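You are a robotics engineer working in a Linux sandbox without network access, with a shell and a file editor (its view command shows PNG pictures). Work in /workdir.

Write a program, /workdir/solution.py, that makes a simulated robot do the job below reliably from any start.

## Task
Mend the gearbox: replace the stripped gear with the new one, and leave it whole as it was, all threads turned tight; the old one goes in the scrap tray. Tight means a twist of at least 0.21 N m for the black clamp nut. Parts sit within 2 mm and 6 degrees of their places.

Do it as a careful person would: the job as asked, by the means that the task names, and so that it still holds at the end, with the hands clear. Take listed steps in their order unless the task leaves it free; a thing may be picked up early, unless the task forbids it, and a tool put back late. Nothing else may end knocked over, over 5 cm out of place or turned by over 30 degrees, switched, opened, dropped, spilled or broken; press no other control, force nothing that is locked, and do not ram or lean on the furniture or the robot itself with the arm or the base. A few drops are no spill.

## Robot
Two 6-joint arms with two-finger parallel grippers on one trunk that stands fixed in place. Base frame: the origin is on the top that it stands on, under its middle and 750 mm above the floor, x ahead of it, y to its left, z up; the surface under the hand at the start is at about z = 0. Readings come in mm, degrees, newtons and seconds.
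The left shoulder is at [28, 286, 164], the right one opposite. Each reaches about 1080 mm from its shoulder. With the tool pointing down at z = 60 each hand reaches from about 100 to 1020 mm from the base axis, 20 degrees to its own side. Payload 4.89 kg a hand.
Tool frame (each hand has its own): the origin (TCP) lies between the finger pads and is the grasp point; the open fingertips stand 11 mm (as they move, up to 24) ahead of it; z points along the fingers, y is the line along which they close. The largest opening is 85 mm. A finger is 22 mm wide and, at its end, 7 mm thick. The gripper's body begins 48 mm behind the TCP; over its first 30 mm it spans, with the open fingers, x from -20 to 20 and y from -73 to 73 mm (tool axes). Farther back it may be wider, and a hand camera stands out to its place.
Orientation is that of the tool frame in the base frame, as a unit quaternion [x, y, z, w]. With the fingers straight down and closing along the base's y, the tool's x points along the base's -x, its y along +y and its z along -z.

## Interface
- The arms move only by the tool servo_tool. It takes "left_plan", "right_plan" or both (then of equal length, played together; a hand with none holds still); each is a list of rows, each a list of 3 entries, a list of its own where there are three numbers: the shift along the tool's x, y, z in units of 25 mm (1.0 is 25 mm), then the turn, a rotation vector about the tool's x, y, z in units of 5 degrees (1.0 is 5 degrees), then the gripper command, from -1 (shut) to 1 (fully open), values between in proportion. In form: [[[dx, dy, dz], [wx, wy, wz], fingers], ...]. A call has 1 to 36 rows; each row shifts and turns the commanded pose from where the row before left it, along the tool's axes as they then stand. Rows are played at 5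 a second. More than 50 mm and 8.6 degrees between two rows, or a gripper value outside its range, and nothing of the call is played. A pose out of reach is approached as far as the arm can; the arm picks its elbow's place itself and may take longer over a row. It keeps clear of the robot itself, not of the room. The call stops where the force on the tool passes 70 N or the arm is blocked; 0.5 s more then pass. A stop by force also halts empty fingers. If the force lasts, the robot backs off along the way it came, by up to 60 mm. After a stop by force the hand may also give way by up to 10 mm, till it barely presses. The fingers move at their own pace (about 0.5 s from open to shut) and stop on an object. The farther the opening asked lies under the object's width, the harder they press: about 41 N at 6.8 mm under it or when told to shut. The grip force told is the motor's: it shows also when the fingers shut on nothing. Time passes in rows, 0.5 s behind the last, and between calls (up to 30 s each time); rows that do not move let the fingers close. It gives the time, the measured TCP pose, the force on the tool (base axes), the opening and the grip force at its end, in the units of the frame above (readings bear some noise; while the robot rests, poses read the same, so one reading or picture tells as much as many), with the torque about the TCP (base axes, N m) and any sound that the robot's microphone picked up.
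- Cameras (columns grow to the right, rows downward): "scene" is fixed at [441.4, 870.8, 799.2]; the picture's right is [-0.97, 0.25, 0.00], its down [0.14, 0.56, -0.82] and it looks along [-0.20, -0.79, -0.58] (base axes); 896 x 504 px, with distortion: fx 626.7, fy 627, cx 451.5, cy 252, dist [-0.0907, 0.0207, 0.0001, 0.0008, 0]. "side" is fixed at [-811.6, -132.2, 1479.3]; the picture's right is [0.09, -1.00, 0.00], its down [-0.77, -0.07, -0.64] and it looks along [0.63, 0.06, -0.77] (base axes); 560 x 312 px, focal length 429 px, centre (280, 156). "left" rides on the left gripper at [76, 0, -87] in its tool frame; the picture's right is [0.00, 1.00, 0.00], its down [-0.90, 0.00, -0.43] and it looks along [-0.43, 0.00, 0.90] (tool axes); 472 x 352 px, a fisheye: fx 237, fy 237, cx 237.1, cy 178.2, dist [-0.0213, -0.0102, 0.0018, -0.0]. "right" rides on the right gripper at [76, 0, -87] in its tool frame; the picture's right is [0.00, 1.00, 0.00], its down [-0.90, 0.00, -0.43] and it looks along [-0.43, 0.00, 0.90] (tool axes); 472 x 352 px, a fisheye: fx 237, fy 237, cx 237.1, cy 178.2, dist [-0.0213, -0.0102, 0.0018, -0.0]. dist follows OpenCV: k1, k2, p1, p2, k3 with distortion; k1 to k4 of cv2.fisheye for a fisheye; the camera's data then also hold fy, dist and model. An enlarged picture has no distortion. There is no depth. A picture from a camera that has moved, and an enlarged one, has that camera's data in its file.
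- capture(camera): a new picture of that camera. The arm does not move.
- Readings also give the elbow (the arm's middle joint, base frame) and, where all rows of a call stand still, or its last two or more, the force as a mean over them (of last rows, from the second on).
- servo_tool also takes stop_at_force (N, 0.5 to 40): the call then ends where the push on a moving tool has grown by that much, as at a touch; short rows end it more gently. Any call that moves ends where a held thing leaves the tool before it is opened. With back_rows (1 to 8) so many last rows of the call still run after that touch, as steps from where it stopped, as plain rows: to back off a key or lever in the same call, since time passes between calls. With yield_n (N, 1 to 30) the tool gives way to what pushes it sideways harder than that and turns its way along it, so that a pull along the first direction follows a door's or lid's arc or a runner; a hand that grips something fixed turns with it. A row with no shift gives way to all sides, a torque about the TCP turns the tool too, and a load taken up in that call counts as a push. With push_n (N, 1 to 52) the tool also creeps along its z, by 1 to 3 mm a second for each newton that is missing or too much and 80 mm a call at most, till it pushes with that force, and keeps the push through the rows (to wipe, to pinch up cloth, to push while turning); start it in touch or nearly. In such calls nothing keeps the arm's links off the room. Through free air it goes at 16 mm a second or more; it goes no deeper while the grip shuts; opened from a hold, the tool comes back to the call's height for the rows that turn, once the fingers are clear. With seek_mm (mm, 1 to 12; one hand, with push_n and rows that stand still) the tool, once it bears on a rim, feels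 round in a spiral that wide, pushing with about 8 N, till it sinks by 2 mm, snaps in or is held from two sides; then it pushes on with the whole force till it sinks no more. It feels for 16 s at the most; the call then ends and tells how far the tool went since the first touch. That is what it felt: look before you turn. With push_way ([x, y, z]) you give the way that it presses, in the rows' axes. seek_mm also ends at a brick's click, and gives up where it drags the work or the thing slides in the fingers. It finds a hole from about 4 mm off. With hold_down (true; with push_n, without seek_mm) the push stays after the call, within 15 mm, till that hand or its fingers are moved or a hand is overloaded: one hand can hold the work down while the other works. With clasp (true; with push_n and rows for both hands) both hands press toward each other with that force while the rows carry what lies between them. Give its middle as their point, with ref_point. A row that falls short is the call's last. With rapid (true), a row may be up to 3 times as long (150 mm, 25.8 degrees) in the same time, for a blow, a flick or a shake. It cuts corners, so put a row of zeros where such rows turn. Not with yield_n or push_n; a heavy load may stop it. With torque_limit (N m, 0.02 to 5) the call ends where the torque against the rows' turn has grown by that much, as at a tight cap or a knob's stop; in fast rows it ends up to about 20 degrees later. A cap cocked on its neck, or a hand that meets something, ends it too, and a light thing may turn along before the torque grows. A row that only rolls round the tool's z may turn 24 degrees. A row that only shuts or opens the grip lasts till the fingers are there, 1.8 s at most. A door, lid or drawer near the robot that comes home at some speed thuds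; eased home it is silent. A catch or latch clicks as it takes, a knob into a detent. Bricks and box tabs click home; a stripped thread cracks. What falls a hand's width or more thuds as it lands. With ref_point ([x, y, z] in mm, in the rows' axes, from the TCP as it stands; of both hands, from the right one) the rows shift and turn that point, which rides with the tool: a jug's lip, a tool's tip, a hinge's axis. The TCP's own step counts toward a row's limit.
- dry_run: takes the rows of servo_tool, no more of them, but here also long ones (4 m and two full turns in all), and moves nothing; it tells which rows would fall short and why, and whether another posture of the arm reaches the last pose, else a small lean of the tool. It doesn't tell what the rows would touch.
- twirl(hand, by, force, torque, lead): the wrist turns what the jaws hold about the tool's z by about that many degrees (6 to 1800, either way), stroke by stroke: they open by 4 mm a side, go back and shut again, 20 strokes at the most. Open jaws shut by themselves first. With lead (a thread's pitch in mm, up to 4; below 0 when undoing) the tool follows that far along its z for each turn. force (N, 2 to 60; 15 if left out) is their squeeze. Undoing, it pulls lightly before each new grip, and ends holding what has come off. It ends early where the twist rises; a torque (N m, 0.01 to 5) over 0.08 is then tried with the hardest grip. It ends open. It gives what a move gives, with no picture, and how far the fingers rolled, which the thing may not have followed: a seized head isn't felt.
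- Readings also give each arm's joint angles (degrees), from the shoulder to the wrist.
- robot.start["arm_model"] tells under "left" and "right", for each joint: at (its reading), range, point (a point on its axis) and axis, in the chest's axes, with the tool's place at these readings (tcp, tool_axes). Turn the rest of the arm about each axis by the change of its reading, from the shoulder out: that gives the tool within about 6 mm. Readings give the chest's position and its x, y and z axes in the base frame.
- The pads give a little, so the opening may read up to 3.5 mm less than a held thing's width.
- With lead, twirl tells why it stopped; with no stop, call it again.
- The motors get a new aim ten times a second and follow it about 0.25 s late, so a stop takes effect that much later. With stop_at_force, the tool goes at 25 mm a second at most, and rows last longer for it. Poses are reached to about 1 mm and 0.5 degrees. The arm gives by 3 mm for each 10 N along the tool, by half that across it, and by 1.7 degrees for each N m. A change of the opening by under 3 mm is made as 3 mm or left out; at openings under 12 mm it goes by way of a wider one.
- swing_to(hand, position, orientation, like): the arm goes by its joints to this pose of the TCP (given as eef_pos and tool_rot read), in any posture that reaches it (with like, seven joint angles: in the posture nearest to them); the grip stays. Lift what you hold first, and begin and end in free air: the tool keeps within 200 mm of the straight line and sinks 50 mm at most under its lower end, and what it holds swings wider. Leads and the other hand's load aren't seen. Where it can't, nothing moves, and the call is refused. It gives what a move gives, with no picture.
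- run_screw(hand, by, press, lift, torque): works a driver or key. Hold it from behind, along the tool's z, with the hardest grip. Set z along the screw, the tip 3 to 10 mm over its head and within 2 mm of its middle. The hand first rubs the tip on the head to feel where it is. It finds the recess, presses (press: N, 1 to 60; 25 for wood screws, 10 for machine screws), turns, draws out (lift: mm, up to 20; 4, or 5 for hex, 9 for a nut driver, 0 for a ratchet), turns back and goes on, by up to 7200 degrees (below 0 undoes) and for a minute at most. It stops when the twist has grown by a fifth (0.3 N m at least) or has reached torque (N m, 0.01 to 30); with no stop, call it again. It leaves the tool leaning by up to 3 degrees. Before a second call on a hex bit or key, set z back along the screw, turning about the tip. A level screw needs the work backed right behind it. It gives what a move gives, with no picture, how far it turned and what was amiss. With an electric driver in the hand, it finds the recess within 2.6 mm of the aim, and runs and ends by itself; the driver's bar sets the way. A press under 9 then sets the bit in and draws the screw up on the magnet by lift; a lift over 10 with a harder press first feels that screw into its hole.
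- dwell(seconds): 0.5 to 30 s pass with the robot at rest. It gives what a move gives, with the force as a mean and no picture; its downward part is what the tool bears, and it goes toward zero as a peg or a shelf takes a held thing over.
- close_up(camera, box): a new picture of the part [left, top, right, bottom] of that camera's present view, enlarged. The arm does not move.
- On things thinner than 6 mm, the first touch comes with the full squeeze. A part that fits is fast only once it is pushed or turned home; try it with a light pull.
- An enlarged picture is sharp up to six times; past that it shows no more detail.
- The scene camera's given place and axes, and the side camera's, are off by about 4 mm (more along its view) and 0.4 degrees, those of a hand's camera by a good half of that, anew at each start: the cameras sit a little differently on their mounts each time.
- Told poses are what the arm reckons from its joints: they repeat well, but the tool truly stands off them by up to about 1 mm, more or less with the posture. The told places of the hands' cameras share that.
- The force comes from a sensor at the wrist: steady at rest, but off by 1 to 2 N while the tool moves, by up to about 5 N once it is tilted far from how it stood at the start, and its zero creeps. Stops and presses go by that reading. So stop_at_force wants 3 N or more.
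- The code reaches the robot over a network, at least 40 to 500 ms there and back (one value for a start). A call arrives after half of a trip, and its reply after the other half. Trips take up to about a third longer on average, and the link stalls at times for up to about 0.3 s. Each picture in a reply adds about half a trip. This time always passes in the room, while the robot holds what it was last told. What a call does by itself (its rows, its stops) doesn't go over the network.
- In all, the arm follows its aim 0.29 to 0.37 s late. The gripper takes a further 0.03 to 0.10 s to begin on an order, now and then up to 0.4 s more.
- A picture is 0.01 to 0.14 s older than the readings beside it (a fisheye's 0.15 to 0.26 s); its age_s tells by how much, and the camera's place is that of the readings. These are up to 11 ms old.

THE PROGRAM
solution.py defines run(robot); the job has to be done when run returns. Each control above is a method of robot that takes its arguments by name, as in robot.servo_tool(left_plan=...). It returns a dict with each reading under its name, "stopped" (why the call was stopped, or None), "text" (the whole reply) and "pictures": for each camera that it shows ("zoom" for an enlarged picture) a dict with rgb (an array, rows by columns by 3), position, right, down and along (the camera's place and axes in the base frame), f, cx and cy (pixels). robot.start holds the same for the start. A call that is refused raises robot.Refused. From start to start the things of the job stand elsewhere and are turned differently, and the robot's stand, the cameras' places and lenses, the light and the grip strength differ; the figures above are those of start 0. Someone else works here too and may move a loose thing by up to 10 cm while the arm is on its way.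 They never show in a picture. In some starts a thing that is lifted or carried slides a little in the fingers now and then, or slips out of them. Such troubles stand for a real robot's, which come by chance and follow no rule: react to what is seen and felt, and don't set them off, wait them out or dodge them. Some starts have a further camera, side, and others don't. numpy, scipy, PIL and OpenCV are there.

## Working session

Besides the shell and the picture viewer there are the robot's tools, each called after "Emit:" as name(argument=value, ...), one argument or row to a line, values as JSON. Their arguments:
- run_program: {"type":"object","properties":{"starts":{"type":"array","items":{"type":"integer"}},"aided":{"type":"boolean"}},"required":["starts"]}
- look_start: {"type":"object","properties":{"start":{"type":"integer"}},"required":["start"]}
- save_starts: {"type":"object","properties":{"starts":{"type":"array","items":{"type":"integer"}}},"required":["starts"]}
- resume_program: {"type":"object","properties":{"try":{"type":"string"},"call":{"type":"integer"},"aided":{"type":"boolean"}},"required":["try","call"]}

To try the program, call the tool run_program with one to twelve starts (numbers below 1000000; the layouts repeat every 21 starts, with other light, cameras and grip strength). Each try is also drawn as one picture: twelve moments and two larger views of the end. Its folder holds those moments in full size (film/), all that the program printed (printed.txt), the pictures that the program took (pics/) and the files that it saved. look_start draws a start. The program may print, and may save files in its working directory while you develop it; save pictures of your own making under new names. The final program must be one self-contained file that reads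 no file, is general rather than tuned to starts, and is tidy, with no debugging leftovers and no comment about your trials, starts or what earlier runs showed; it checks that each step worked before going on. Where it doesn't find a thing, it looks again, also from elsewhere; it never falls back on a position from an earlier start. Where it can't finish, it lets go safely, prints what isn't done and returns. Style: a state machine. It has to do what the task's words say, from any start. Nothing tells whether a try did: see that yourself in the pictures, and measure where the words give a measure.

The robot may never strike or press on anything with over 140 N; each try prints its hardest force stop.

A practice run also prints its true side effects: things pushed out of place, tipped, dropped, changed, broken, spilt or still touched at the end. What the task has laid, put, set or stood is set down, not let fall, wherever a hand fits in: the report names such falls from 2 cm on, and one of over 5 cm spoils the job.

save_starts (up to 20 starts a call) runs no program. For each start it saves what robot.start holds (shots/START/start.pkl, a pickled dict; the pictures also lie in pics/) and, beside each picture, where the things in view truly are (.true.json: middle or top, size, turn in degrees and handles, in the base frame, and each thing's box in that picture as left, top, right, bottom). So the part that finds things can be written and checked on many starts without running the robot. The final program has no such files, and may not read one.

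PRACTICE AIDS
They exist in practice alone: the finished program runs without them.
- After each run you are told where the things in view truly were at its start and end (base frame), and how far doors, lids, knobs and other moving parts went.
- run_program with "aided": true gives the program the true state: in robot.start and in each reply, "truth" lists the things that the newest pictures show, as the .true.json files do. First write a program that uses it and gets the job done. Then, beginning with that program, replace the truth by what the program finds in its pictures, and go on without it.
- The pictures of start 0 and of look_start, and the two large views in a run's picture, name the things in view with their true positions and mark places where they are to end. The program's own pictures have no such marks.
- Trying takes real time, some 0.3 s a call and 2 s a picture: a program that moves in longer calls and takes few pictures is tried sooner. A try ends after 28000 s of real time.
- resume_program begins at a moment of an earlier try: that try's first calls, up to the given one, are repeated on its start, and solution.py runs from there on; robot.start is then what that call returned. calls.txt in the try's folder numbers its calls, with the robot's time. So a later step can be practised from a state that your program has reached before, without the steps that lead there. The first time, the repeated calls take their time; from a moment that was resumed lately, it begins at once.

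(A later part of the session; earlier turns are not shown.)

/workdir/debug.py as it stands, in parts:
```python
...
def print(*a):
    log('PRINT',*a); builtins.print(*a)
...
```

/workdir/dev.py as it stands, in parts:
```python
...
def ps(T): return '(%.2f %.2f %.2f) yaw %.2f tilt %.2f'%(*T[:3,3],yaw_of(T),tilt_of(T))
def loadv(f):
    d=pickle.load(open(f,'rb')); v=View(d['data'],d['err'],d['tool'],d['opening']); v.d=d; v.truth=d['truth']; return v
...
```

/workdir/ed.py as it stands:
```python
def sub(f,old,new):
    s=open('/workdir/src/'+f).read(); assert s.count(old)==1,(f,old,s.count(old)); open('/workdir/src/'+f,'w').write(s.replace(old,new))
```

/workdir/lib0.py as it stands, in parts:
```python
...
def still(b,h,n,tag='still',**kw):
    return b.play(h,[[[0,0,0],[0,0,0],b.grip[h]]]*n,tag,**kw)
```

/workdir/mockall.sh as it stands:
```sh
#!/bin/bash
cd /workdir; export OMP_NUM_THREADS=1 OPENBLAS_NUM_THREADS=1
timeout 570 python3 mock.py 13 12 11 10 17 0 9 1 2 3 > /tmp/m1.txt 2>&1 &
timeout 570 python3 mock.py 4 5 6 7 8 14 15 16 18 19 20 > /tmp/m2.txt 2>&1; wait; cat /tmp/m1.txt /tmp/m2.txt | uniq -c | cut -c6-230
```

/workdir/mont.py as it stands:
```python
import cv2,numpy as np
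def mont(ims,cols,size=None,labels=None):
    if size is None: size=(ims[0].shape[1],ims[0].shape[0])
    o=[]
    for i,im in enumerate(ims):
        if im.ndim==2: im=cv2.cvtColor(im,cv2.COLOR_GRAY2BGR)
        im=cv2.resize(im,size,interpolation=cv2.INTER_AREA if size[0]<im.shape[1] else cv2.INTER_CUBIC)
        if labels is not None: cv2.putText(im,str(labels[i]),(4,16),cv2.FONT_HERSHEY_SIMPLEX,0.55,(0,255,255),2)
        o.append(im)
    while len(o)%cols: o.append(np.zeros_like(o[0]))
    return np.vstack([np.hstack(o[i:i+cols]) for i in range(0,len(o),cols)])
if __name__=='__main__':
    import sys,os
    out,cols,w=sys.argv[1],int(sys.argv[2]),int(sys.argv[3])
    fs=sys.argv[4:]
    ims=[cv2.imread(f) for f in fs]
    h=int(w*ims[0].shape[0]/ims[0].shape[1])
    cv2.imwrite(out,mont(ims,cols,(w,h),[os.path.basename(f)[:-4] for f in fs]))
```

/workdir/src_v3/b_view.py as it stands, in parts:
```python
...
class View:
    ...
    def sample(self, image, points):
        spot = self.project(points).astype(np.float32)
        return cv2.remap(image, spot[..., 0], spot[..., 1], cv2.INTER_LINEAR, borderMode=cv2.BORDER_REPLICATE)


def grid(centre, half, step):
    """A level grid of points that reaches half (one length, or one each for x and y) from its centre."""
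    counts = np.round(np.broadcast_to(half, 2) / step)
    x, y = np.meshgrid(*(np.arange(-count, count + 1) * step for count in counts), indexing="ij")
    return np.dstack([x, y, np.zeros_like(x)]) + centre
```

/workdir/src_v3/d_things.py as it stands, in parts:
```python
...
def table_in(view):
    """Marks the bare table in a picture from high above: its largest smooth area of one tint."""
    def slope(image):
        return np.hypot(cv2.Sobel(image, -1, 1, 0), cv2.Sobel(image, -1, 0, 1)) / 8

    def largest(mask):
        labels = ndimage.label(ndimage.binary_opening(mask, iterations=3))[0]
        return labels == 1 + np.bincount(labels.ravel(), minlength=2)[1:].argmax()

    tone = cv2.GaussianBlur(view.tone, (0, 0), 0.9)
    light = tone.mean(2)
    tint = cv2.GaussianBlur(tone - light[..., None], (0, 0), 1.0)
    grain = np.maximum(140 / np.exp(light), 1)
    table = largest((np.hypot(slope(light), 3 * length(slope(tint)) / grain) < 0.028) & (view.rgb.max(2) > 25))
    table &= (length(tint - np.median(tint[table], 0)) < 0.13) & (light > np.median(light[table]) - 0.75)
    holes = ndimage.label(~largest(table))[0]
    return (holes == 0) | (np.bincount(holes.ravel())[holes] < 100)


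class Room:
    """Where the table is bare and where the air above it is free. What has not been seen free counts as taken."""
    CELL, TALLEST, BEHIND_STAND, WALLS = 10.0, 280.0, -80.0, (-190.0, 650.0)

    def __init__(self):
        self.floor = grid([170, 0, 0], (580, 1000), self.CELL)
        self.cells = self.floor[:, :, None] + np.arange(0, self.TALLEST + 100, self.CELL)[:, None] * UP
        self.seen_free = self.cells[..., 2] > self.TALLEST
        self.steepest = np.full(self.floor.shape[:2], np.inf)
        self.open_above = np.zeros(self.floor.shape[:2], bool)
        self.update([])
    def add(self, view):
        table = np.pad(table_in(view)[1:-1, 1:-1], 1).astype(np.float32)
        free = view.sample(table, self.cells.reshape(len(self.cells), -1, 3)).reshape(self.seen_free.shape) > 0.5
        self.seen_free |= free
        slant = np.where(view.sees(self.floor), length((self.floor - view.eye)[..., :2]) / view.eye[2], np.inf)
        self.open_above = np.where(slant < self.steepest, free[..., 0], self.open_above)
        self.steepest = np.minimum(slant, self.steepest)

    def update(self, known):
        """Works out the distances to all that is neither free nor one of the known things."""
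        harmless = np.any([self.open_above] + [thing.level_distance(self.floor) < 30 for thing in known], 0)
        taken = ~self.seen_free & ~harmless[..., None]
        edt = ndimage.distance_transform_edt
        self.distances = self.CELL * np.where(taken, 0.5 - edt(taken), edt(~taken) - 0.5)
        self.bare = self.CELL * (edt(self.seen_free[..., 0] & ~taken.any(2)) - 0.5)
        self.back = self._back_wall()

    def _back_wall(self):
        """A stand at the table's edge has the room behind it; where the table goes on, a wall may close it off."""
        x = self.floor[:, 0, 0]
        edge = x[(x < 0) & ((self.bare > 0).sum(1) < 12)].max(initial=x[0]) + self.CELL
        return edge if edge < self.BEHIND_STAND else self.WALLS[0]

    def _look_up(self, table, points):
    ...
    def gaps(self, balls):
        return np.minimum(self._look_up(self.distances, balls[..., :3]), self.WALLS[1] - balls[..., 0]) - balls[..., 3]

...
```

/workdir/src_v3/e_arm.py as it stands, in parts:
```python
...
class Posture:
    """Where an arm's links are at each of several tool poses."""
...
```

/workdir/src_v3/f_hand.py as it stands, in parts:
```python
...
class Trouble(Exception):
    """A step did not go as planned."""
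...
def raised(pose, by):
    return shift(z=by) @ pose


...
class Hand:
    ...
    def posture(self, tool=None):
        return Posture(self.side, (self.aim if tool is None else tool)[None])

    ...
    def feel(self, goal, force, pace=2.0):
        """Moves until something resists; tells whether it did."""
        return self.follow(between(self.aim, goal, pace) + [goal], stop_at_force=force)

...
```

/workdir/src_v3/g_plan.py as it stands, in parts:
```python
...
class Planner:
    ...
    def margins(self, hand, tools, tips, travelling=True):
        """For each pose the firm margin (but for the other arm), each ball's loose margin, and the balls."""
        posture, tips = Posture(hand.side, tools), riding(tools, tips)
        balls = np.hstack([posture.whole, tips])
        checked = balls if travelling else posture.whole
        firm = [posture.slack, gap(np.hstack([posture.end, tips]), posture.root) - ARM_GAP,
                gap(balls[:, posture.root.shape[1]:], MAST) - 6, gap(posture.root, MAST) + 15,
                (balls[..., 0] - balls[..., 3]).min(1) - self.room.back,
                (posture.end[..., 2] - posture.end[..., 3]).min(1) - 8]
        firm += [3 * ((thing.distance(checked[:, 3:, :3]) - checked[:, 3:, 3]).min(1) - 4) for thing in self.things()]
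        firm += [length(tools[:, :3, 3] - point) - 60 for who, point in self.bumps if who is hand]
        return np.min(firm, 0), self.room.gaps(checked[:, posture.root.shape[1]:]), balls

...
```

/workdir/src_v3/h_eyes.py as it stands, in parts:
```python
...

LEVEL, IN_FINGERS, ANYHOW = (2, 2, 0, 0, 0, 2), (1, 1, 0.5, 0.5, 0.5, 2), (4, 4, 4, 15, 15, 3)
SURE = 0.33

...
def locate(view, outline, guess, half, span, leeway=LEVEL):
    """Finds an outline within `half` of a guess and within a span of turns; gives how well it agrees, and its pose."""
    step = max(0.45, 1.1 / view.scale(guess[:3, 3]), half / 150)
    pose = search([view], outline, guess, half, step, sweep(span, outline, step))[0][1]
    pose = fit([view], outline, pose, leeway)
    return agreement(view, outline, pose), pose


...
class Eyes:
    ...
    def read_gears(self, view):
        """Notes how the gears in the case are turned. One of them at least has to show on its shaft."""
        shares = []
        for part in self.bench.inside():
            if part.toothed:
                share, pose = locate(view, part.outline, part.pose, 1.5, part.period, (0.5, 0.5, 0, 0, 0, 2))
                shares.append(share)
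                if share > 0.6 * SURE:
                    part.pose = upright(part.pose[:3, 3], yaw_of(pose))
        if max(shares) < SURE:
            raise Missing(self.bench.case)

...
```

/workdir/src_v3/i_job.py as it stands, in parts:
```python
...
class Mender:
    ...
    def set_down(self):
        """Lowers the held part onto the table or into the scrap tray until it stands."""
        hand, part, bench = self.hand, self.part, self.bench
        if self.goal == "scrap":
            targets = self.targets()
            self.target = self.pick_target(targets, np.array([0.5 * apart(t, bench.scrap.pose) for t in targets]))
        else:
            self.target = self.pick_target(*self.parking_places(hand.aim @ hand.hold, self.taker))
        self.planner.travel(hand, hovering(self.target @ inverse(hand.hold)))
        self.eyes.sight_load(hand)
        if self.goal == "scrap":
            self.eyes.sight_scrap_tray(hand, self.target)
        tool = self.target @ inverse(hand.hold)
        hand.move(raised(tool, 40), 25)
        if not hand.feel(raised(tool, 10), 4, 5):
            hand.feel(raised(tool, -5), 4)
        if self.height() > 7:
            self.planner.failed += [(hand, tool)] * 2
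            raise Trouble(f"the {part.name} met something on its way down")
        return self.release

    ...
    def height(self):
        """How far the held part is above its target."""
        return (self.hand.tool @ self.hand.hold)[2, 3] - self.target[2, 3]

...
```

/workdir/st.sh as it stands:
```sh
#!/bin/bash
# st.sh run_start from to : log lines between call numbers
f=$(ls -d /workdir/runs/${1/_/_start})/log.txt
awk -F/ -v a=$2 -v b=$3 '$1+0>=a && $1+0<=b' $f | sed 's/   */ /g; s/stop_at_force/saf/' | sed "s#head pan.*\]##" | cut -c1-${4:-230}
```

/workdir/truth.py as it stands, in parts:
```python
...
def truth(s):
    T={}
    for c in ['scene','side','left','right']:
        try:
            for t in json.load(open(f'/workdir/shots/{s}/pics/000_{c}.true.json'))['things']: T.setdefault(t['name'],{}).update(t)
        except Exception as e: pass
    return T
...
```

```bash
cd /workdir && grep -l "leant\|blocked" runs/02[24]*/log.txt; ./st.sh 024_101 133 156 330; python3 - <<'E'
from dev import *
ims=[]
for d in ('runs/024_start101','runs/022_start80','overviews/17'):
    R=Room()
    for f in sorted(glob.glob(d+'/v00[1-6].pkl')):
        v=loadv(f); R.add(v)
        if '101' in d:
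            im=np.ascontiguousarray(v.rgb[...,::-1]).copy(); m=table_in(v)
            cs,_=cv2.findContours(m.astype(np.uint8),cv2.RETR_LIST,cv2.CHAIN_APPROX_NONE); cv2.drawContours(im,cs,-1,(0,255,0)); ims.append(im)
    R.update([]); x=R.floor[:,0,0]; k=(x>-260)&(x<-60); print(d,R.back,dict(zip(x[k].astype(int).tolist(),(R.bare>0).sum(1)[k].tolist())))
cv2.imwrite('v/a.jpg',mont(ims,3,None,[str(i) for i in range(len(ims))]))
E
```

```text
runs/022_start75/log.txt
runs/024_start101/log.txt
133/256 loc v27 n354 share 0.68 (472.8 173.1 54.3) y77.7 t0.0 d (-0.2 0.1 0.0) 0.1
133/256 sight stripped gear None (472.8 173.1 54.3) y77.7 t0.0 err (0.8 0.1 0.4) y-0 truetilt 0
133/256 STATE take stripped gear scrap right cpu58
133/256 plan right lean 0 w 26.6 (472.8 173.1 88.8) y-147.3 t180.0 taker None
134/260 r 3 (472.9 173.2 119.7) q11 F (0.1 0.2 0.7) T0.02 op 38.4 0.0
134/260 settle (0.14 0.06 -0.02) (0.14 -0.08 -0.44)
135/262 r 8 {'saf': 6} (472.8 173.2 88.7) q12 F (1.0 0.3 0.7) T0.02 op 38.4 0.1
136/263 r 1 (472.6 173.6 88.9) q12 F (-0.5 2.3 1.0) T0.01 op 26.7 40.5
136/263 STATE lift stripped gear scrap right cpu58
137/267 r 14 {'saf': 5} (472.8 173.1 153.1) q12 F (0.6 0.4 -0.8) T-0.02 op 26.7 40.8
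137/267 STATE set_down stripped gear scrap right cpu58
139/269 r 6 (396.0 382.7 152.5) q41 F (0.4 0.2 0.0) T0.00 op 26.7 40.8
140/269 loc v28 n354 share 0.70 (395.6 382.0 118.1) y62.4 t0.7 d (-0.2 -0.5 0.2) -0.2
140/269 loc v28 n354 share 0.70 (395.6 382.0 118.2) y62.4 t0.7 d (-0.3 -0.6 0.3) -0.2
140/269 loc v28 n354 share 0.70 (395.6 382.0 118.2) y62.4 t0.7 d (-0.3 -0.5 3.3) -0.2
140/269 loc v28 n354 share 0.70 (395.6 382.0 118.2) y62.4 t0.7 d (-0.2 -0.5 6.3) -0.2
140/269 sight_load True hold (0.5 -0.5 34.4) (395.6 382.0 118.1) y62.4 t0.7 err (0.7 0.0 0.2) y-1 truetilt 0
142/271 r 4 (396.1 382.2 79.2) q41 F (0.2 0.1 0.3) T0.00 op 26.7 41.1
143/274 r 8 {'saf': 4} (396.4 382.3 48.9) q41 F (0.7 0.2 -0.1) T0.00 op 26.7 41.3
144/276 r 9 {'saf': 4} (396.2 382.1 39.0) q41 F (0.7 0.8 1.1) T0.01 op 26.7 40.5 stopped in row 8 (right hand): touch
144/276 STATE release stripped gear scrap right cpu59
145/277 r 1 (396.1 382.2 39.0) q41 F (0.4 0.4 0.3) T0.00 op 38.4 0.0
146/279 r 5 (396.5 382.6 151.8) q41 F (0.8 0.0 -0.1) T0.00 op 38.4 0.0
147/280 r 1 (396.6 382.6 151.6) q41 F (0.5 0.2 0.0) T0.00 op 85.3 0.1
148/280 loc v30 n354 share 0.56 (397.8 381.9 0.0) y62.4 t0.0 d (1.9 -0.1 0.0) -0.2
148/280 loc v30 n354 share 0.77 (396.5 381.5 4.0) y62.4 t0.0 d (0.5 -0.6 0.0) -0.2
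148/280 sight stripped gear None (396.5 381.5 4.0) y62.4 t0.0 err (0.5 -0.5 0.1) y-1 truetilt 0
148/280 STATE approach new gear case right cpu60
148/280 plan right lean 15 w 26.6 (392.4 -152.6 40.6) y133.2 t165.0 taker None
150/283 r 13 (396.4 373.1 150.8) q42 F (-0.2 0.3 0.0) T0.02 op 85.3 0.1 the right upper arm leant on something, up to 23 N stops so far: 1 stopped in row 2 (right hand): the arm was blocked; the commanded pose is now the measured one
151/284 r 1 (396.3 382.6 151.8) q40 F (0.3 -0.3 0.8) T-0.01 op 85.3 0.1 stops so far: 1
151/284 PRINT approach: the right arm found no free way
151/284 STATE recover new gear case right cpu61
152/285 r 1 (396.2 382.7 151.8) q40 F (0.7 -0.6 0.4) T-0.01 op 85.3 0.0 stops so far: 1
152/285 STATE approach new gear case right cpu61
152/285 plan right lean -15 w 26.6 (389.2 -153.3 40.6) y-106.8 t165.0 taker None
154/288 l 3 (403.4 372.7 649.2) q0 F (0.2 0.0 -0.4) T0.00 op 85.3 0.0 stops so far: 1
156/293 r 20 (388.7 -153.2 150.9) q-60 F (1.0 0.3 -0.1) T0.03 op 85.3 0.1 stops so far: 1
runs/024_start101 -350.0 {-250: 47, -240: 53, -230: 72, -220: 72, -210: 72, -200: 72, -190: 72, -180: 67, -170: 62, -160: 21, -150: 12, -140: 12, -130: 16, -120: 43, -110: 87, -100: 89, -90: 88, -80: 87, -70: 87}
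runs/022_start80 -120.0 {-250: 0, -240: 0, -230: 0, -220: 0, -210: 0, -200: 0, -190: 0, -180: 0, -170: 0, -160: 0, -150: 0, -140: 0, -130: 0, -120: 30, -110: 75, -100: 75, -90: 75, -80: 76, -70: 76}
overviews/17 -120.0 {-250: 50, -240: 51, -230: 51, -220: 51, -210: 51, -200: 51, -190: 51, -180: 51, -170: 50, -160: 17, -150: 12, -140: 11, -130: 11, -120: 12, -110: 64, -100: 87, -90: 87, -80: 87, -70: 87}
```

View /workdir/v/a.jpg

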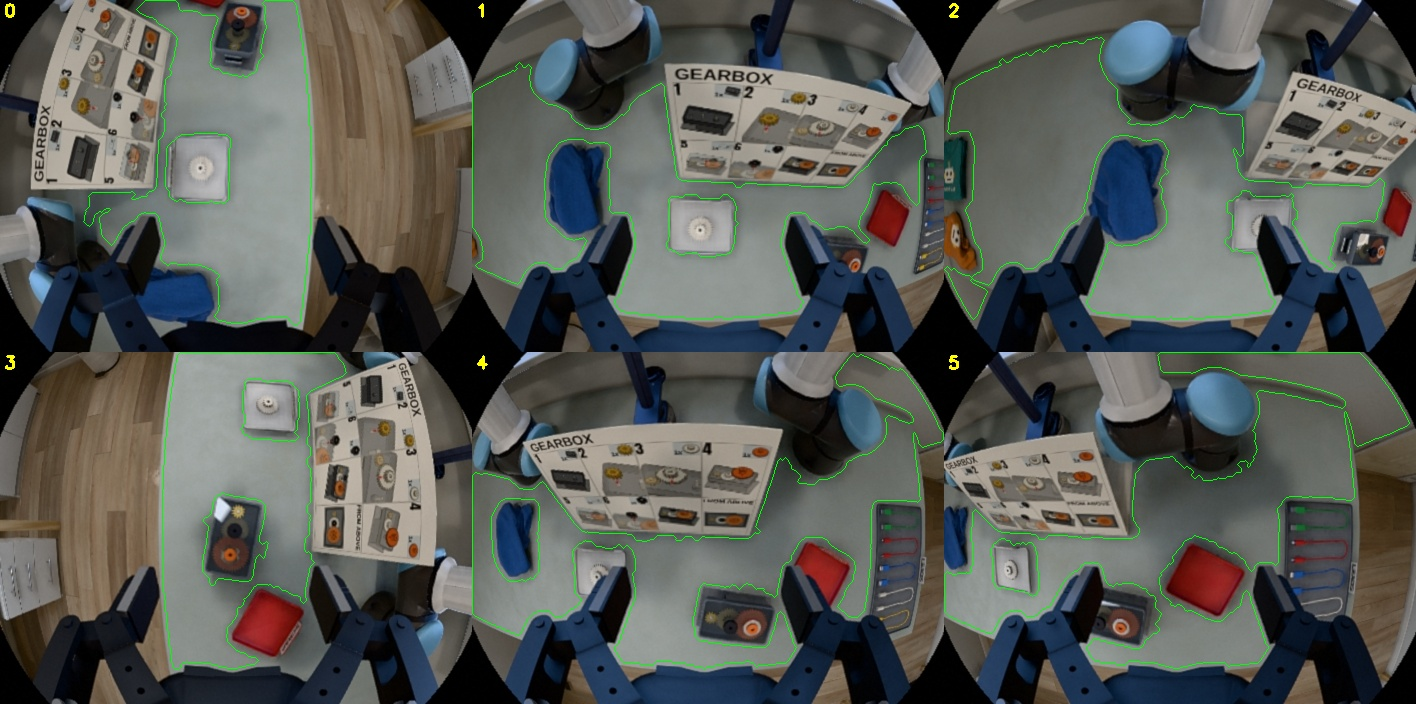

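```bash
cd /workdir && grep "leant\|blocked" runs/022_start75/log.txt | cut -c1-300; python3 - <<'E'
from dev import *
ims=[]
for d in ['runs/024_start101','runs/022_start80','overviews/17','runs/024_start96','runs/022_start75','overviews/12']+glob.glob('runs/01[6-9]_start33')+glob.glob('runs/01[6-9]_start54')+['runs/024_start%d'%k for k in (95,97,85,88,99)]:
    R=Room()
    for f in sorted(glob.glob(d+'/v00[1-6].pkl')):
        v=loadv(f); R.add(v)
        if '96' in d:
            im=np.ascontiguousarray(v.rgb[...,::-1]).copy(); m=table_in(v)
            cs,_=cv2.findContours(m.astype(np.uint8),cv2.RETR_LIST,cv2.CHAIN_APPROX_NONE); cv2.drawContours(im,cs,-1,(0,255,0)); ims.append(im)
    R.update([]); x=R.floor[:,0,0]; k=(x>-400)&(x<30); print(d[-12:],R.back,*(R.bare>0).sum(1)[k].tolist()[::-1])
cv2.imwrite('v/a.jpg',mont(ims,3,None,[str(i) for i in range(len(ims))]))
E
```

```text
22/44     l 24  (25.9 164.5 306.8) q-99 F (0.6 -0.3 -0.7) T0.03 op 85.1 0.0 the left upper arm leant on something, up to 6 N
024_start101 -350.0 80 80 84 84 86 86 87 87 87 87 87 88 89 87 43 16 12 12 21 62 67 72 72 72 72 72 53 47 44 43 43 42 40 38 34 29 23 18 10 4 0 0
/022_start80 -120.0 79 80 79 78 77 76 76 75 75 76 76 75 75 75 30 0 0 0 0 0 0 0 0 0 0 0 0 0 0 0 0 0 0 0 0 0 0 0 0 0 0 0
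overviews/17 -120.0 81 80 85 86 87 89 89 88 87 87 87 87 87 64 12 11 11 12 17 50 51 51 51 51 51 51 51 50 45 32 31 30 30 27 23 19 16 12 9 5 2 0
/024_start96 -360.0 46 49 54 62 65 66 64 54 49 47 44 41 38 39 46 45 46 48 46 48 52 57 62 71 74 74 68 60 54 50 46 42 38 34 31 26 21 18 13 8 2 0
/022_start75 -370.0 49 50 50 51 53 57 53 40 38 38 37 38 37 39 50 49 54 55 59 59 65 68 74 83 91 92 75 69 67 64 65 66 63 57 51 43 37 28 20 12 2 0
overviews/12 -360.0 49 51 55 64 67 69 69 66 55 52 49 48 49 49 54 64 72 76 78 82 86 88 98 103 112 114 74 61 55 52 47 44 39 35 30 25 23 17 13 7 1 0
/016_start33 -370.0 53 55 60 68 69 70 69 54 54 53 51 47 47 52 63 65 70 73 78 81 86 91 98 101 113 115 86 76 71 64 63 68 66 59 52 46 40 32 24 15 5 0
/019_start54 -190.0 0 0 0 0 0 0 0 0 0 0 0 0 0 0 0 0 0 0 0 0 0 0 0 0 0 0 0 0 0 0 0 0 0 0 0 0 0 0 0 0 0 0
/018_start54 -370.0 51 55 58 70 67 70 65 51 48 46 44 41 41 43 52 54 56 57 60 63 68 70 78 84 90 96 77 69 67 63 64 67 63 58 51 46 37 29 20 12 3 0
/024_start95 -190.0 71 69 70 73 76 79 77 66 0 0 0 0 0 0 0 0 0 0 0 0 0 0 0 0 0 0 0 0 0 0 0 0 0 0 0 0 0 0 0 0 0 0
/024_start97 -190.0 91 91 91 93 94 101 101 42 0 0 0 0 0 0 0 0 0 0 0 0 0 0 0 0 0 0 0 0 0 0 0 0 0 0 0 0 0 0 0 0 0 0
/024_start85 -190.0 83 82 81 81 82 81 78 0 0 0 0 0 0 0 0 0 0 0 0 0 0 0 0 0 0 0 0 0 0 0 0 0 0 0 0 0 0 0 0 0 0 0
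/024_start88 -190.0 80 79 78 79 79 79 80 22 0 0 0 0 0 0 0 0 0 0 0 0 0 0 0 0 0 0 0 0 0 0 0 0 0 0 0 0 0 0 0 0 0 0
/024_start99 -190.0 83 82 82 83 82 81 80 9 0 0 0 0 0 0 0 0 0 0 0 0 0 0 0 0 0 0 0 0 0 0 0 0 0 0 0 0 0 0 0 0 0 0
```

View /workdir/v/a.jpg

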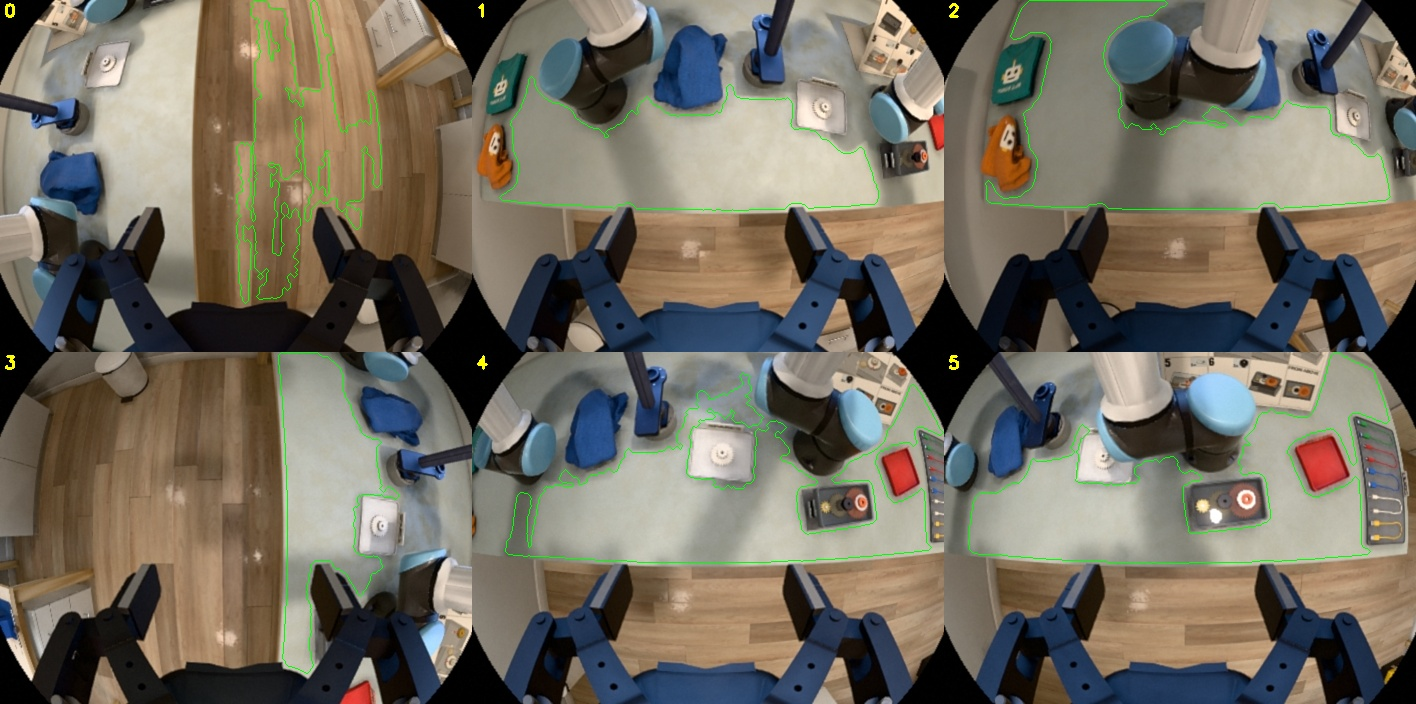

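```bash
cd /workdir && ./st.sh 022_75 17 30 200; sed -n '20,24p' runs/022_start75/calls.txt | cut -c1-300; python3 - <<'E'
from dev import *
ims=[]
for k in (6,7,8,9):
    v=loadv('runs/022_start75/v%03d.pkl'%k); P=Posture(1 if v.d['hand']=='left' else -1,v.tool[None]); print(k,v.d['hand'],ps(v.tool),P.swing,P.root[0,[3,-1]].round(), {n:(t['centre'],t.get('size'),t['yaw']) for n,t in v.truth.items() if 'leaf' in n or 'tray' in n})
for d in ('024_start96','018_start54'):
  for f in sorted(glob.glob('runs/%s/v*.pkl'%d)):
    v=loadv(f)
    if v.d['hand']=='left': print(round(Posture(1,v.tool[None]).swing[0]),end=' ')
  print()
E
ls runs/022_start75/film; ls shots/12/pics
```

```text
19/29 l 6 (299.7 350.1 439.9) q-10 F (0.2 0.2 0.5) T-0.01 op 85.1 0.0
20/29 STATE identify None None left cpu2
22/44 l 24 (25.9 164.5 306.8) q-99 F (0.6 -0.3 -0.7) T0.03 op 85.1 0.0 the left upper arm leant on something, up to 6 N
24/44 loc v8 n354 share 0.83 (90.9 162.6 2.4) y84.1 t0.0 d (0.4 0.0 10.4) -1.0
24/44 loc v8 n354 share 0.83 (90.9 162.6 2.4) y84.1 t0.0 d (0.4 0.0 5.6) -1.0
24/44 loc v8 n354 share 0.83 (90.9 162.6 2.5) y84.1 t0.0 d (0.4 0.0 0.9) -1.0
24/44 loc v8 n354 share 0.83 (90.9 162.6 2.5) y84.1 t0.0 d (0.4 0.0 -3.9) -1.0
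24/44 loc v8 n354 share 0.83 (90.9 162.6 2.5) y84.1 t0.0 d (0.4 0.0 -8.7) -1.0
24/44 loc v8 n354 share 0.83 (90.9 162.6 2.6) y84.1 t0.0 d (0.4 0.0 -13.4) -1.0
24/44 find new gear True (90.9 162.6 4.0) y84.1 t0.0 err (-2.1 0.6 0.1) y0 truetilt 0
26/52 l 18 (248.1 391.2 330.8) q-74 F (0.2 0.2 0.3) T0.03 op 85.1 0.1
28/52 loc v10 n693 share 0.51 (213.5 449.3 -8.4) y97.6 t0.0 d (-0.3 0.5 3.6) -1.4
28/52 loc v10 n693 share 0.68 (213.2 448.7 -2.1) y97.3 t0.0 d (-0.6 -0.1 5.1) -1.7
28/52 loc v10 n693 share 0.68 (213.2 448.7 -2.0) y97.3 t0.0 d (-0.6 -0.1 0.4) -1.7
28/52 loc v10 n693 share 0.68 (213.2 448.6 -1.8) y97.3 t0.0 d (-0.6 -0.1 -4.2) -1.7
28/52 loc v10 n693 share 0.67 (213.2 448.6 -1.1) y97.4 t0.0 d (-0.6 -0.2 -8.3) -1.6
28/52 loc v10 n693 share 0.41 (214.1 447.5 7.2) y98.8 t0.0 d (0.3 -1.3 -4.8) -0.2
28/52 find gearbox True (213.2 448.7 0.0) y97.3 t0.0 err (-0.8 -1.3 -7.0) y0 truetilt 0
28/52 STATE approach clamp nut table left cpu16
28/52 plan right lean 0 w 30 (215.2 432.8 118.5) y7.3 t180.0 taker None
30/61 l 10 (314.1 185.1 649.8) q-0 F (0.5 0.1 -0.1) T-0.01 op 85.1 0.2
20 29.4 s capture
21 38.7 s dry_run
22 44.5 s servo_tool
23 44.9 s close_up
24 46.1 s close_up
6 left (299.70 350.10 439.90) yaw -179.75 tilt 154.93 [11.05] [[ 86. 285. 164.  81.]
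 [-46. 249. 566.  81.]] {}
7 left (25.90 164.50 306.80) yaw 0.12 tilt 164.94 [-81.43] [[ -76.  399.  164.   81.]
 [-124.  648.  506.   81.]] {'spares tray': ([89.0, 162.0, 21.0], [150.0, 130.0, 41.0], 84.0)}
8 left (25.90 164.50 306.80) yaw 0.12 tilt 164.94 [-81.43] [[ -76.  399.  164.   81.]
 [-124.  648.  506.   81.]] {'spares tray': ([89.0, 162.0, 21.0], [150.0, 130.0, 41.0], 84.0)}
9 left (248.10 391.20 330.80) yaw 119.85 tilt 165.06 [14.12] [[  94.  286.  164.   81.]
 [-183.  206.  476.   81.]] {'spares tray': ([89.0, 162.0, 21.0], [150.0, 130.0, 41.0], 84.0)}
2 -23 11 -82 -82 14 14 -45 -45 -45 -45 -46 75 75 75 -58 -58 -29 -29 
2 -23 11 -32 -32 48 48 -24 -24 -24 -24 -23 76 76 
00_0s.png
01_45s.png
02_76s.png
03_113s.png
04_159s.png
05_200s.png
06_276s.png
07_343s.png
08_478s.png
09_662s.png
10_735s.png
11_857s.png
000_left.json
000_left.png
000_left.true.json
000_right.json
000_right.png
000_right.true.json
000_scene.json
000_scene.png
000_scene.true.json
000_side.json
000_side.png
000_side.true.json
```

```bash
cd /workdir && python3 - <<'E'
from ed import sub
sub('d_things.py','''    """Marks the bare table in a picture from high above: its largest smooth area of one tint."""''','''    """Marks the bare table in a picture from high above: the largest smooth area of one tint near the stand."""''')
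sub('d_things.py','''        return labels == 1 + np.bincount(labels.ravel(), minlength=2)[1:].argmax()
''','''        near = view.sample(np.pad(labels[1:-1, 1:-1], 1).astype(np.float32), grid([150, 0, 0], (170, 700), 10))
        return labels == 1 + np.bincount(near.astype(int).ravel(), minlength=2)[1:].argmax()
''')
sub('d_things.py','''        self.back = self._back_wall()

    def _back_wall(self):
        """A stand at the table's edge has the room behind it; where the table goes on, a wall may close it off."""
        x = self.floor[:, 0, 0]
        edge = x[(x < 0) & ((self.bare > 0).sum(1) < 12)].max(initial=x[0]) + self.CELL
        return edge if edge < self.BEHIND_STAND else self.WALLS[0]
''','''        self.back, self.open_behind = self._back_limits()

    def _back_limits(self):
        """How far back the arms can go, and how far they may safely.

        A stand at the table's edge has the open room behind it. Where the table goes on, unseen things may stand on
        it, and a wall may close it off.
        """
        x, widths = self.floor[:, 0, 0], (self.bare > 0).sum(1)
        edge = x[(x < 0) & (widths <= 0.36 * widths[np.abs(x) < 45].max())].max(initial=x[0]) + self.CELL
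        return (edge, self.SHOULDER_ROOM) if edge < self.BEHIND_STAND else (self.WALLS[0], self.WALLS[0])
''')
sub('d_things.py','''    CELL, TALLEST, BEHIND_STAND, WALLS = 10.0, 280.0, -80.0, (-190.0, 650.0)''','''    CELL, TALLEST, BEHIND_STAND, SHOULDER_ROOM, WALLS = 10.0, 280.0, -80.0, -120.0, (-190.0, 650.0)''')
sub('g_plan.py','''        return np.min(firm, 0), self.room.gaps(checked[:, posture.root.shape[1]:]), balls''','''        behind = (posture.root[:, :5, 0] - posture.root[:, :5, 3]).min(1) - self.room.open_behind
        return np.min(firm, 0), np.column_stack([self.room.gaps(checked[:, posture.root.shape[1]:]), behind]), balls''')
sub('i_job.py','''        if not hand.feel(raised(tool, 10), 4, 5):
            hand.feel(raised(tool, -5), 4)
        if self.height() > 7:
            self.planner.failed += [(hand, tool)] * 2
            raise Trouble(f"the {part.name} met something on its way down")
''','''        touched = hand.feel(raised(tool, 10), 4, 5) or hand.feel(raised(tool, -9), 4)
        if not touched or self.height() > 7:
            self.planner.failed += [(hand, tool)] * 2
            raise Trouble(f"the {part.name} did not come to stand where it should")
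''')
E
./st.sh 024_96 330 375 170 | grep -v "loc v" | sed -n '/STATE aim output/,/STATE approach cover/p'
```

```text
(no output)
```

```bash
cd /workdir && ./st.sh 024_96 1 999 170 | sed -n '/STATE aim output/,/STATE approach cover/p'; grep -h -B1 "STATE release.*\(table\|scrap\)" runs/02[24]*/log.txt | grep -v "STATE\|^--" | grep -vc touch;  grep -h -B1 "STATE release.*\(table\|scrap\)" runs/02[24]*/log.txt | grep -c touch
```

```text
305/566 STATE aim output gear case right cpu77
307/570 r 13 (250.1 430.9 151.6) q119 F (-1.1 -0.6 -0.9) T-0.05 op 23.6 41.7
308/570 loc v50 n279 share 0.85 (214.7 450.5 0.0) y97.5 t0.0 d (-0.2 -0.0 0.0) 0.0
308/570 loc v50 n96 share 0.69 (221.9 395.0 54.2) y96.6 t0.0 d (-0.1 -0.0 0.0) -0.8
308/570 loc v50 n354 share 0.71 (216.9 435.0 54.3) y-5.3 t0.0 d (0.1 0.2 0.0) -12.8
308/570 sight_case None (214.7 450.7 0.0) y97.4 t0.0 err (0.7 0.7 -7.0) y0 truetilt 0
309/570 loc v51 n375 share 0.68 (248.4 433.6 112.3) y97.0 t0.1 d (0.4 -0.1 -0.3) -0.2
309/570 loc v51 n375 share 0.68 (248.4 433.6 112.2) y97.0 t0.1 d (0.4 -0.1 -0.4) -0.2
309/570 loc v51 n375 share 0.68 (248.4 433.6 112.2) y97.0 t0.1 d (0.4 -0.1 2.6) -0.2
309/570 loc v51 n375 share 0.68 (248.4 433.6 112.2) y97.0 t0.1 d (0.4 -0.2 5.6) -0.2
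309/570 sight_load True hold (-7.2 0.2 38.8) (248.4 433.6 112.3) y97.0 t0.1 err (0.4 0.6 -0.2) y-0 truetilt 0
310/574 r 4 (213.6 479.6 152.5) q118 F (-0.1 0.0 0.4) T-0.01 op 23.6 41.5
310/574 STATE seat output gear case right cpu79
311/576 r 5 {'saf': 6} (213.6 479.4 134.3) q118 F (-0.7 0.8 -0.7) T0.01 op 23.6 42.0
312/577 r 3 (212.1 480.2 134.2) q117 F (-1.0 0.1 -0.2) T-0.01 op 23.6 42.3
313/579 r 3 (213.0 480.0 134.9) q117 F (-0.6 0.0 -0.2) T-0.02 op 23.6 42.1
314/580 r 3 (212.6 479.9 134.5) q117 F (0.0 0.4 -0.2) T0.01 op 23.6 41.6
314/580 settle (0.07 -0.01 0.15) (0.02 -0.13 -0.03)
315/584 r 21 {'saf': 5} (212.3 479.9 113.8) q117 F (-1.1 0.1 0.6) T-0.03 op 23.6 41.9 stopped in row 14 (right hand): touch
316/586 r 7 {'saf': 9} (212.4 480.1 112.9) q117 F (-1.4 1.4 7.2) T-0.01 op 23.6 41.9
316/586 sink height 8.5
317/588 r 4 {'push_n': 4} (212.4 480.2 111.2) q113 F (-0.8 -0.2 0.0) T0.00 op 23.6 42.1
318/590 r 8 {'push_n': 4} (212.0 479.8 105.1) q121 F (-0.3 0.2 -0.3) T0.00 op 23.6 42.0
318/590 STATE release output gear case right cpu79
319/592 r 1 (212.0 479.8 105.1) q121 F (-0.7 0.0 0.1) T0.00 op 35.6 0.1
320/593 r 3 (212.0 480.1 152.2) q121 F (-0.7 0.0 -0.4) T-0.03 op 35.6 0.1
321/595 r 1 (212.0 480.0 152.1) q121 F (-1.0 0.1 -0.6) T-0.04 op 85.2 0.0
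322/595 loc v52 n279 share 0.51 (215.0 450.6 0.0) y97.3 t0.0 d (0.3 -0.1 0.0) -0.2
322/595 loc v52 n96 share 0.73 (222.3 395.2 54.2) y105.6 t0.0 d (0.3 0.2 0.0) 9.2
322/595 loc v52 n354 share 0.61 (216.7 434.6 54.3) y31.3 t0.0 d (-0.3 -0.1 0.0) 36.7
322/595 loc v52 n375 share 0.71 (211.0 482.1 65.0) y98.1 t0.0 d (0.1 -0.2 0.0) -3.4
322/595 sight_case None (215.0 450.4 0.0) y97.2 t0.0 err (1.0 0.4 -7.0) y0 truetilt 0
323/595 loc v53 n375 share 0.77 (211.0 482.1 65.0) y98.1 t0.0 d (0.0 -0.0 0.0) 0.1
323/595 sight output gear None (211.0 482.1 65.0) y98.1 t0.0 err (1.0 0.1 -0.5) y0 truetilt 0
323/595 STATE approach cover case right cpu79
0
103
```

```bash
cd /workdir && python3 - <<'E'
from ed import sub
sub('h_eyes.py','''                share, pose = locate(view, part.outline, part.pose, 1.5, part.period, (0.5, 0.5, 0, 0, 0, 2))
                shares.append(share)
''','''                still, turned = (locate(view, part.outline, part.pose, 1.5, span, ON_SHAFT) for span in (0, part.period))
                share, pose = turned if turned[0] > still[0] + 0.05 else still
                shares.append(share)
''')
sub('h_eyes.py','''LEVEL, IN_FINGERS, ANYHOW = (2, 2, 0, 0, 0, 2), (1, 1, 0.5, 0.5, 0.5, 2), (4, 4, 4, 15, 15, 3)
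''','''ON_SHAFT, LEVEL = (0.5, 0.5, 0, 0, 0, 2), (2, 2, 0, 0, 0, 2)
IN_FINGERS, ANYHOW = (1, 1, 0.5, 0.5, 0.5, 2), (4, 4, 4, 15, 15, 3)
''')
E
./mockall.sh; cat inject.py; cat x3.py
```

```text
 1 13 OK t489 n224 cpu55 -190.0 24 22 50 68 9 cla:l>(450,-20) cov:l>(530,-20) out:l>(350,-60) str:l>(230,40) str:r15>s new:l>c out:l>c cov:l>c cla:l>c
 1 12 OK t667 n354 cpu57 -330.0 84 23 84 26 11 cla:r>(270,-40) cov:r15>(210,-100) out:r15>(270,40) str:r>(290,140) str:l45>s new:l30>(290,200) new:r15>c out:l>(270,60) out:r15>c cov:r15>(270,120) cov:r15>c cla:r15>(270,-60) c
 1 11 OK t554 n307 cpu51 -190.0 37 22 148 50 22 cla:l>(190,-20) cov:l>(530,200) out:l>(250,-220) str:l>s new:r>(230,40) new:l15>c out:l>c cov:l>c cla:l>c
 1 10 OK t507 n227 cpu74 -190.0 32 21 50 78 3 cla:l>(570,-20) cov:l>(550,100) out:l>(250,-160) str:l>(310,120) str:r15>s new:l>c out:l>c cov:l>c cla:l>c
 1 17 OK t395 n175 cpu25 -110.0 9 240 121 149 15 cla:l>(490,20) cov:l>(550,-80) out:l>(570,80) str:l15>s new:r15>c out:l>c cov:l>c cla:l>c
 1 0 OK t471 n236 cpu34 -190.0 45 28 154 27 15 cla:r>(270,80) cov:l>(250,-160) out:l>(290,-20) str:l15>s new:r>c out:l>c cov:l>c cla:r>c
 1 9 OK t462 n226 cpu31 -190.0 27 31 77 37 15 cla:r>(270,360) cov:l>(270,-60) out:l>(390,300) str:l>s new:r>c out:l>c cov:l>c cla:r>c
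 1 1 OK t436 n180 cpu30 -190.0 27 27 69 41 15 cla:r>(390,-240) cov:r>(390,-320) out:l>(190,-140) str:l15>s new:r>c out:l>c cov:r>c cla:r>c
 1 2 OK t427 n178 cpu30 -190.0 28 23 62 67 15 cla:r>(490,-300) cov:r>(390,-360) out:r>(310,-120) str:l>s new:r>c out:r>c cov:r>c cla:r>c
 1 3 OK t458 n228 cpu30 -190.0 34 29 164 48 15 cla:l>(250,-220) cov:l>(530,280) out:l>(270,0) str:l>s new:r15>c out:l>c cov:l>c cla:l>c
 1 4 OK t460 n222 cpu27 -190.0 20 25 108 20 15 cla:r>(270,140) cov:r>(290,-100) out:r>(190,180) str:l>s new:r>c out:r>c cov:l>c cla:r>c
 1 5 OK t424 n181 cpu54 -190.0 35 22 119 25 4 cla:r>(350,300) cov:l>(390,180) out:l>(530,320) str:l>s new:r>c out:l>c cov:l>c cla:r>c
 1 6 OK t465 n232 cpu32 -190.0 32 24 101 40 15 cla:r>(270,400) cov:l>(410,260) out:l>(250,-120) str:l>s new:r>c out:l>c cov:l>c cla:r>c
 1 7 OK t436 n190 cpu37 -190.0 42 24 104 57 15 cla:l>(270,-20) cov:l>(530,280) out:l>(390,220) str:l15>s new:r>(190,20) new:l>c out:l>c cov:l>c cla:l>c
 1 8 OK t469 n209 cpu67 -190.0 49 22 107 63 15 cla:l>(210,0) cov:l>(530,240) out:l>(290,-20) str:l>s new:r>(310,120) new:l>c out:l>c cov:l>c cla:l>c
 1 14 OK t440 n215 cpu35 -190.0 40 27 80 68 15 cla:r>(330,-100) cov:r>(390,-280) out:r>(270,140) str:l>s new:r>c out:r>c cov:r>c cla:r>c
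 1 15 OK t459 n214 cpu37 -190.0 28 23 105 23 2 cla:r>(390,-220) cov:r15>(510,-240) out:l>(230,60) str:l>s new:r15>c out:l>c cov:r15>c cla:r>c
 1 16 OK t419 n178 cpu28 -190.0 19 22 97 65 15 cla:r>(290,180) cov:r>(290,-100) out:l>(410,280) str:l15>s new:r>c out:l>c cov:l>c cla:r>c
 1 18 OK t449 n220 cpu33 -190.0 42 31 94 67 15 cla:r>(310,-100) cov:r>(410,-280) out:r>(310,0) str:l>s new:r>c out:r>c cov:r>c cla:r>c
 1 19 OK t441 n183 cpu24 -190.0 25 27 61 60 15 cla:r>(270,380) cov:l>(290,-120) out:l>(390,400) str:l>s new:r>c out:l>c cov:l>c cla:r>c
 1 20 OK t453 n198 cpu33 -190.0 34 22 83 68 15 cla:r>(370,-240) cov:r>(530,-300) out:l>(190,-140) str:l>s new:r>c out:l>c cov:r>c cla:r>c

# fault injection: open the fingers for a moment after a carried distance
_INJ={'at':None,'gone':0.0}
_follow=Hand.follow
def _follow2(h,track,**k):
    if not h.load or h.spread!=SHUT or _INJ['at'] is None or _T['state'] in('unscrew','tighten','run_down','take') or 'push_n' in k: return _follow(h,track,**k)
    d=_INJ['gone']+np.cumsum([length(b[:3,3]-a[:3,3]) for a,b in zip([h.aim,*track],track)])
    if d[-1]<_INJ['at']:
        _INJ['gone']=d[-1]; return _follow(h,track,**k)
    i=int(np.argmax(d>=_INJ['at'])); _INJ['at']=None
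    if i>30: _follow(h,track[:i-20],**k); track=track[i-20:]; i=20
    i=max(i-1,0); tr=(track+track[-1:]*3)[:i+3]; rows=h.rows(tr)
    for r in list(rows.values())[0][i:]: r[2]=(h.opening+7)/42.5-1
    o=h.robot.servo_tool(**rows,**k); h.read(o); h.aim=h.tool
    log('INJECTED DROP',h.load.name,_ps(tr[i+1]@h.hold))
    return _follow(h,[h.aim])
Hand.follow=_follow2

def _lift(m):
    if not hasattr(m,'rng'): m.rng=np.random.default_rng(int(abs(m.hands[0].robot.start['left_eef_pos'][0])*10))
    _INJ['at']=m.rng.uniform(25,190); _INJ['gone']=0
_wrap(Mender,'lift',before=_lift)
_rec=Mender.recover
def recover(m):
    hand,part=m.hand,m.part
    if not (hand.load and hand.opening<0.5*hand.load.width): return _rec(m)
    _T['state']='dropped'; hand.load=None; part.place='lost'; p=hand.aim[:3,3]*[1,1,0]+30*UP
    hand.set_fingers(WIDE_OPEN); hand.move(raised(hovering(hand.aim),40))
    for v in m.eyes.vantages(p,240,30):
        v.look_at(p,170); t=_T['truth'].get(_N.get(part.name,part.name))
        if t: v.look_at(np.array(t['centre']),part.size[0]/2+20)
        else: v.look()
    log('LANDED',part.name,t)
    if not t or m.bench.case.level_distance(np.array(t['centre']))<10:
        if part is m.bench.new: return None
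        m.part=m.bench.new; m.goal='table'; return m.approach
    if part is m.bench.new: return None
    if part is m.bench.old: m.part=m.bench.new; m.goal='table'; return m.approach
    return m.choose
Mender.recover=recover
```

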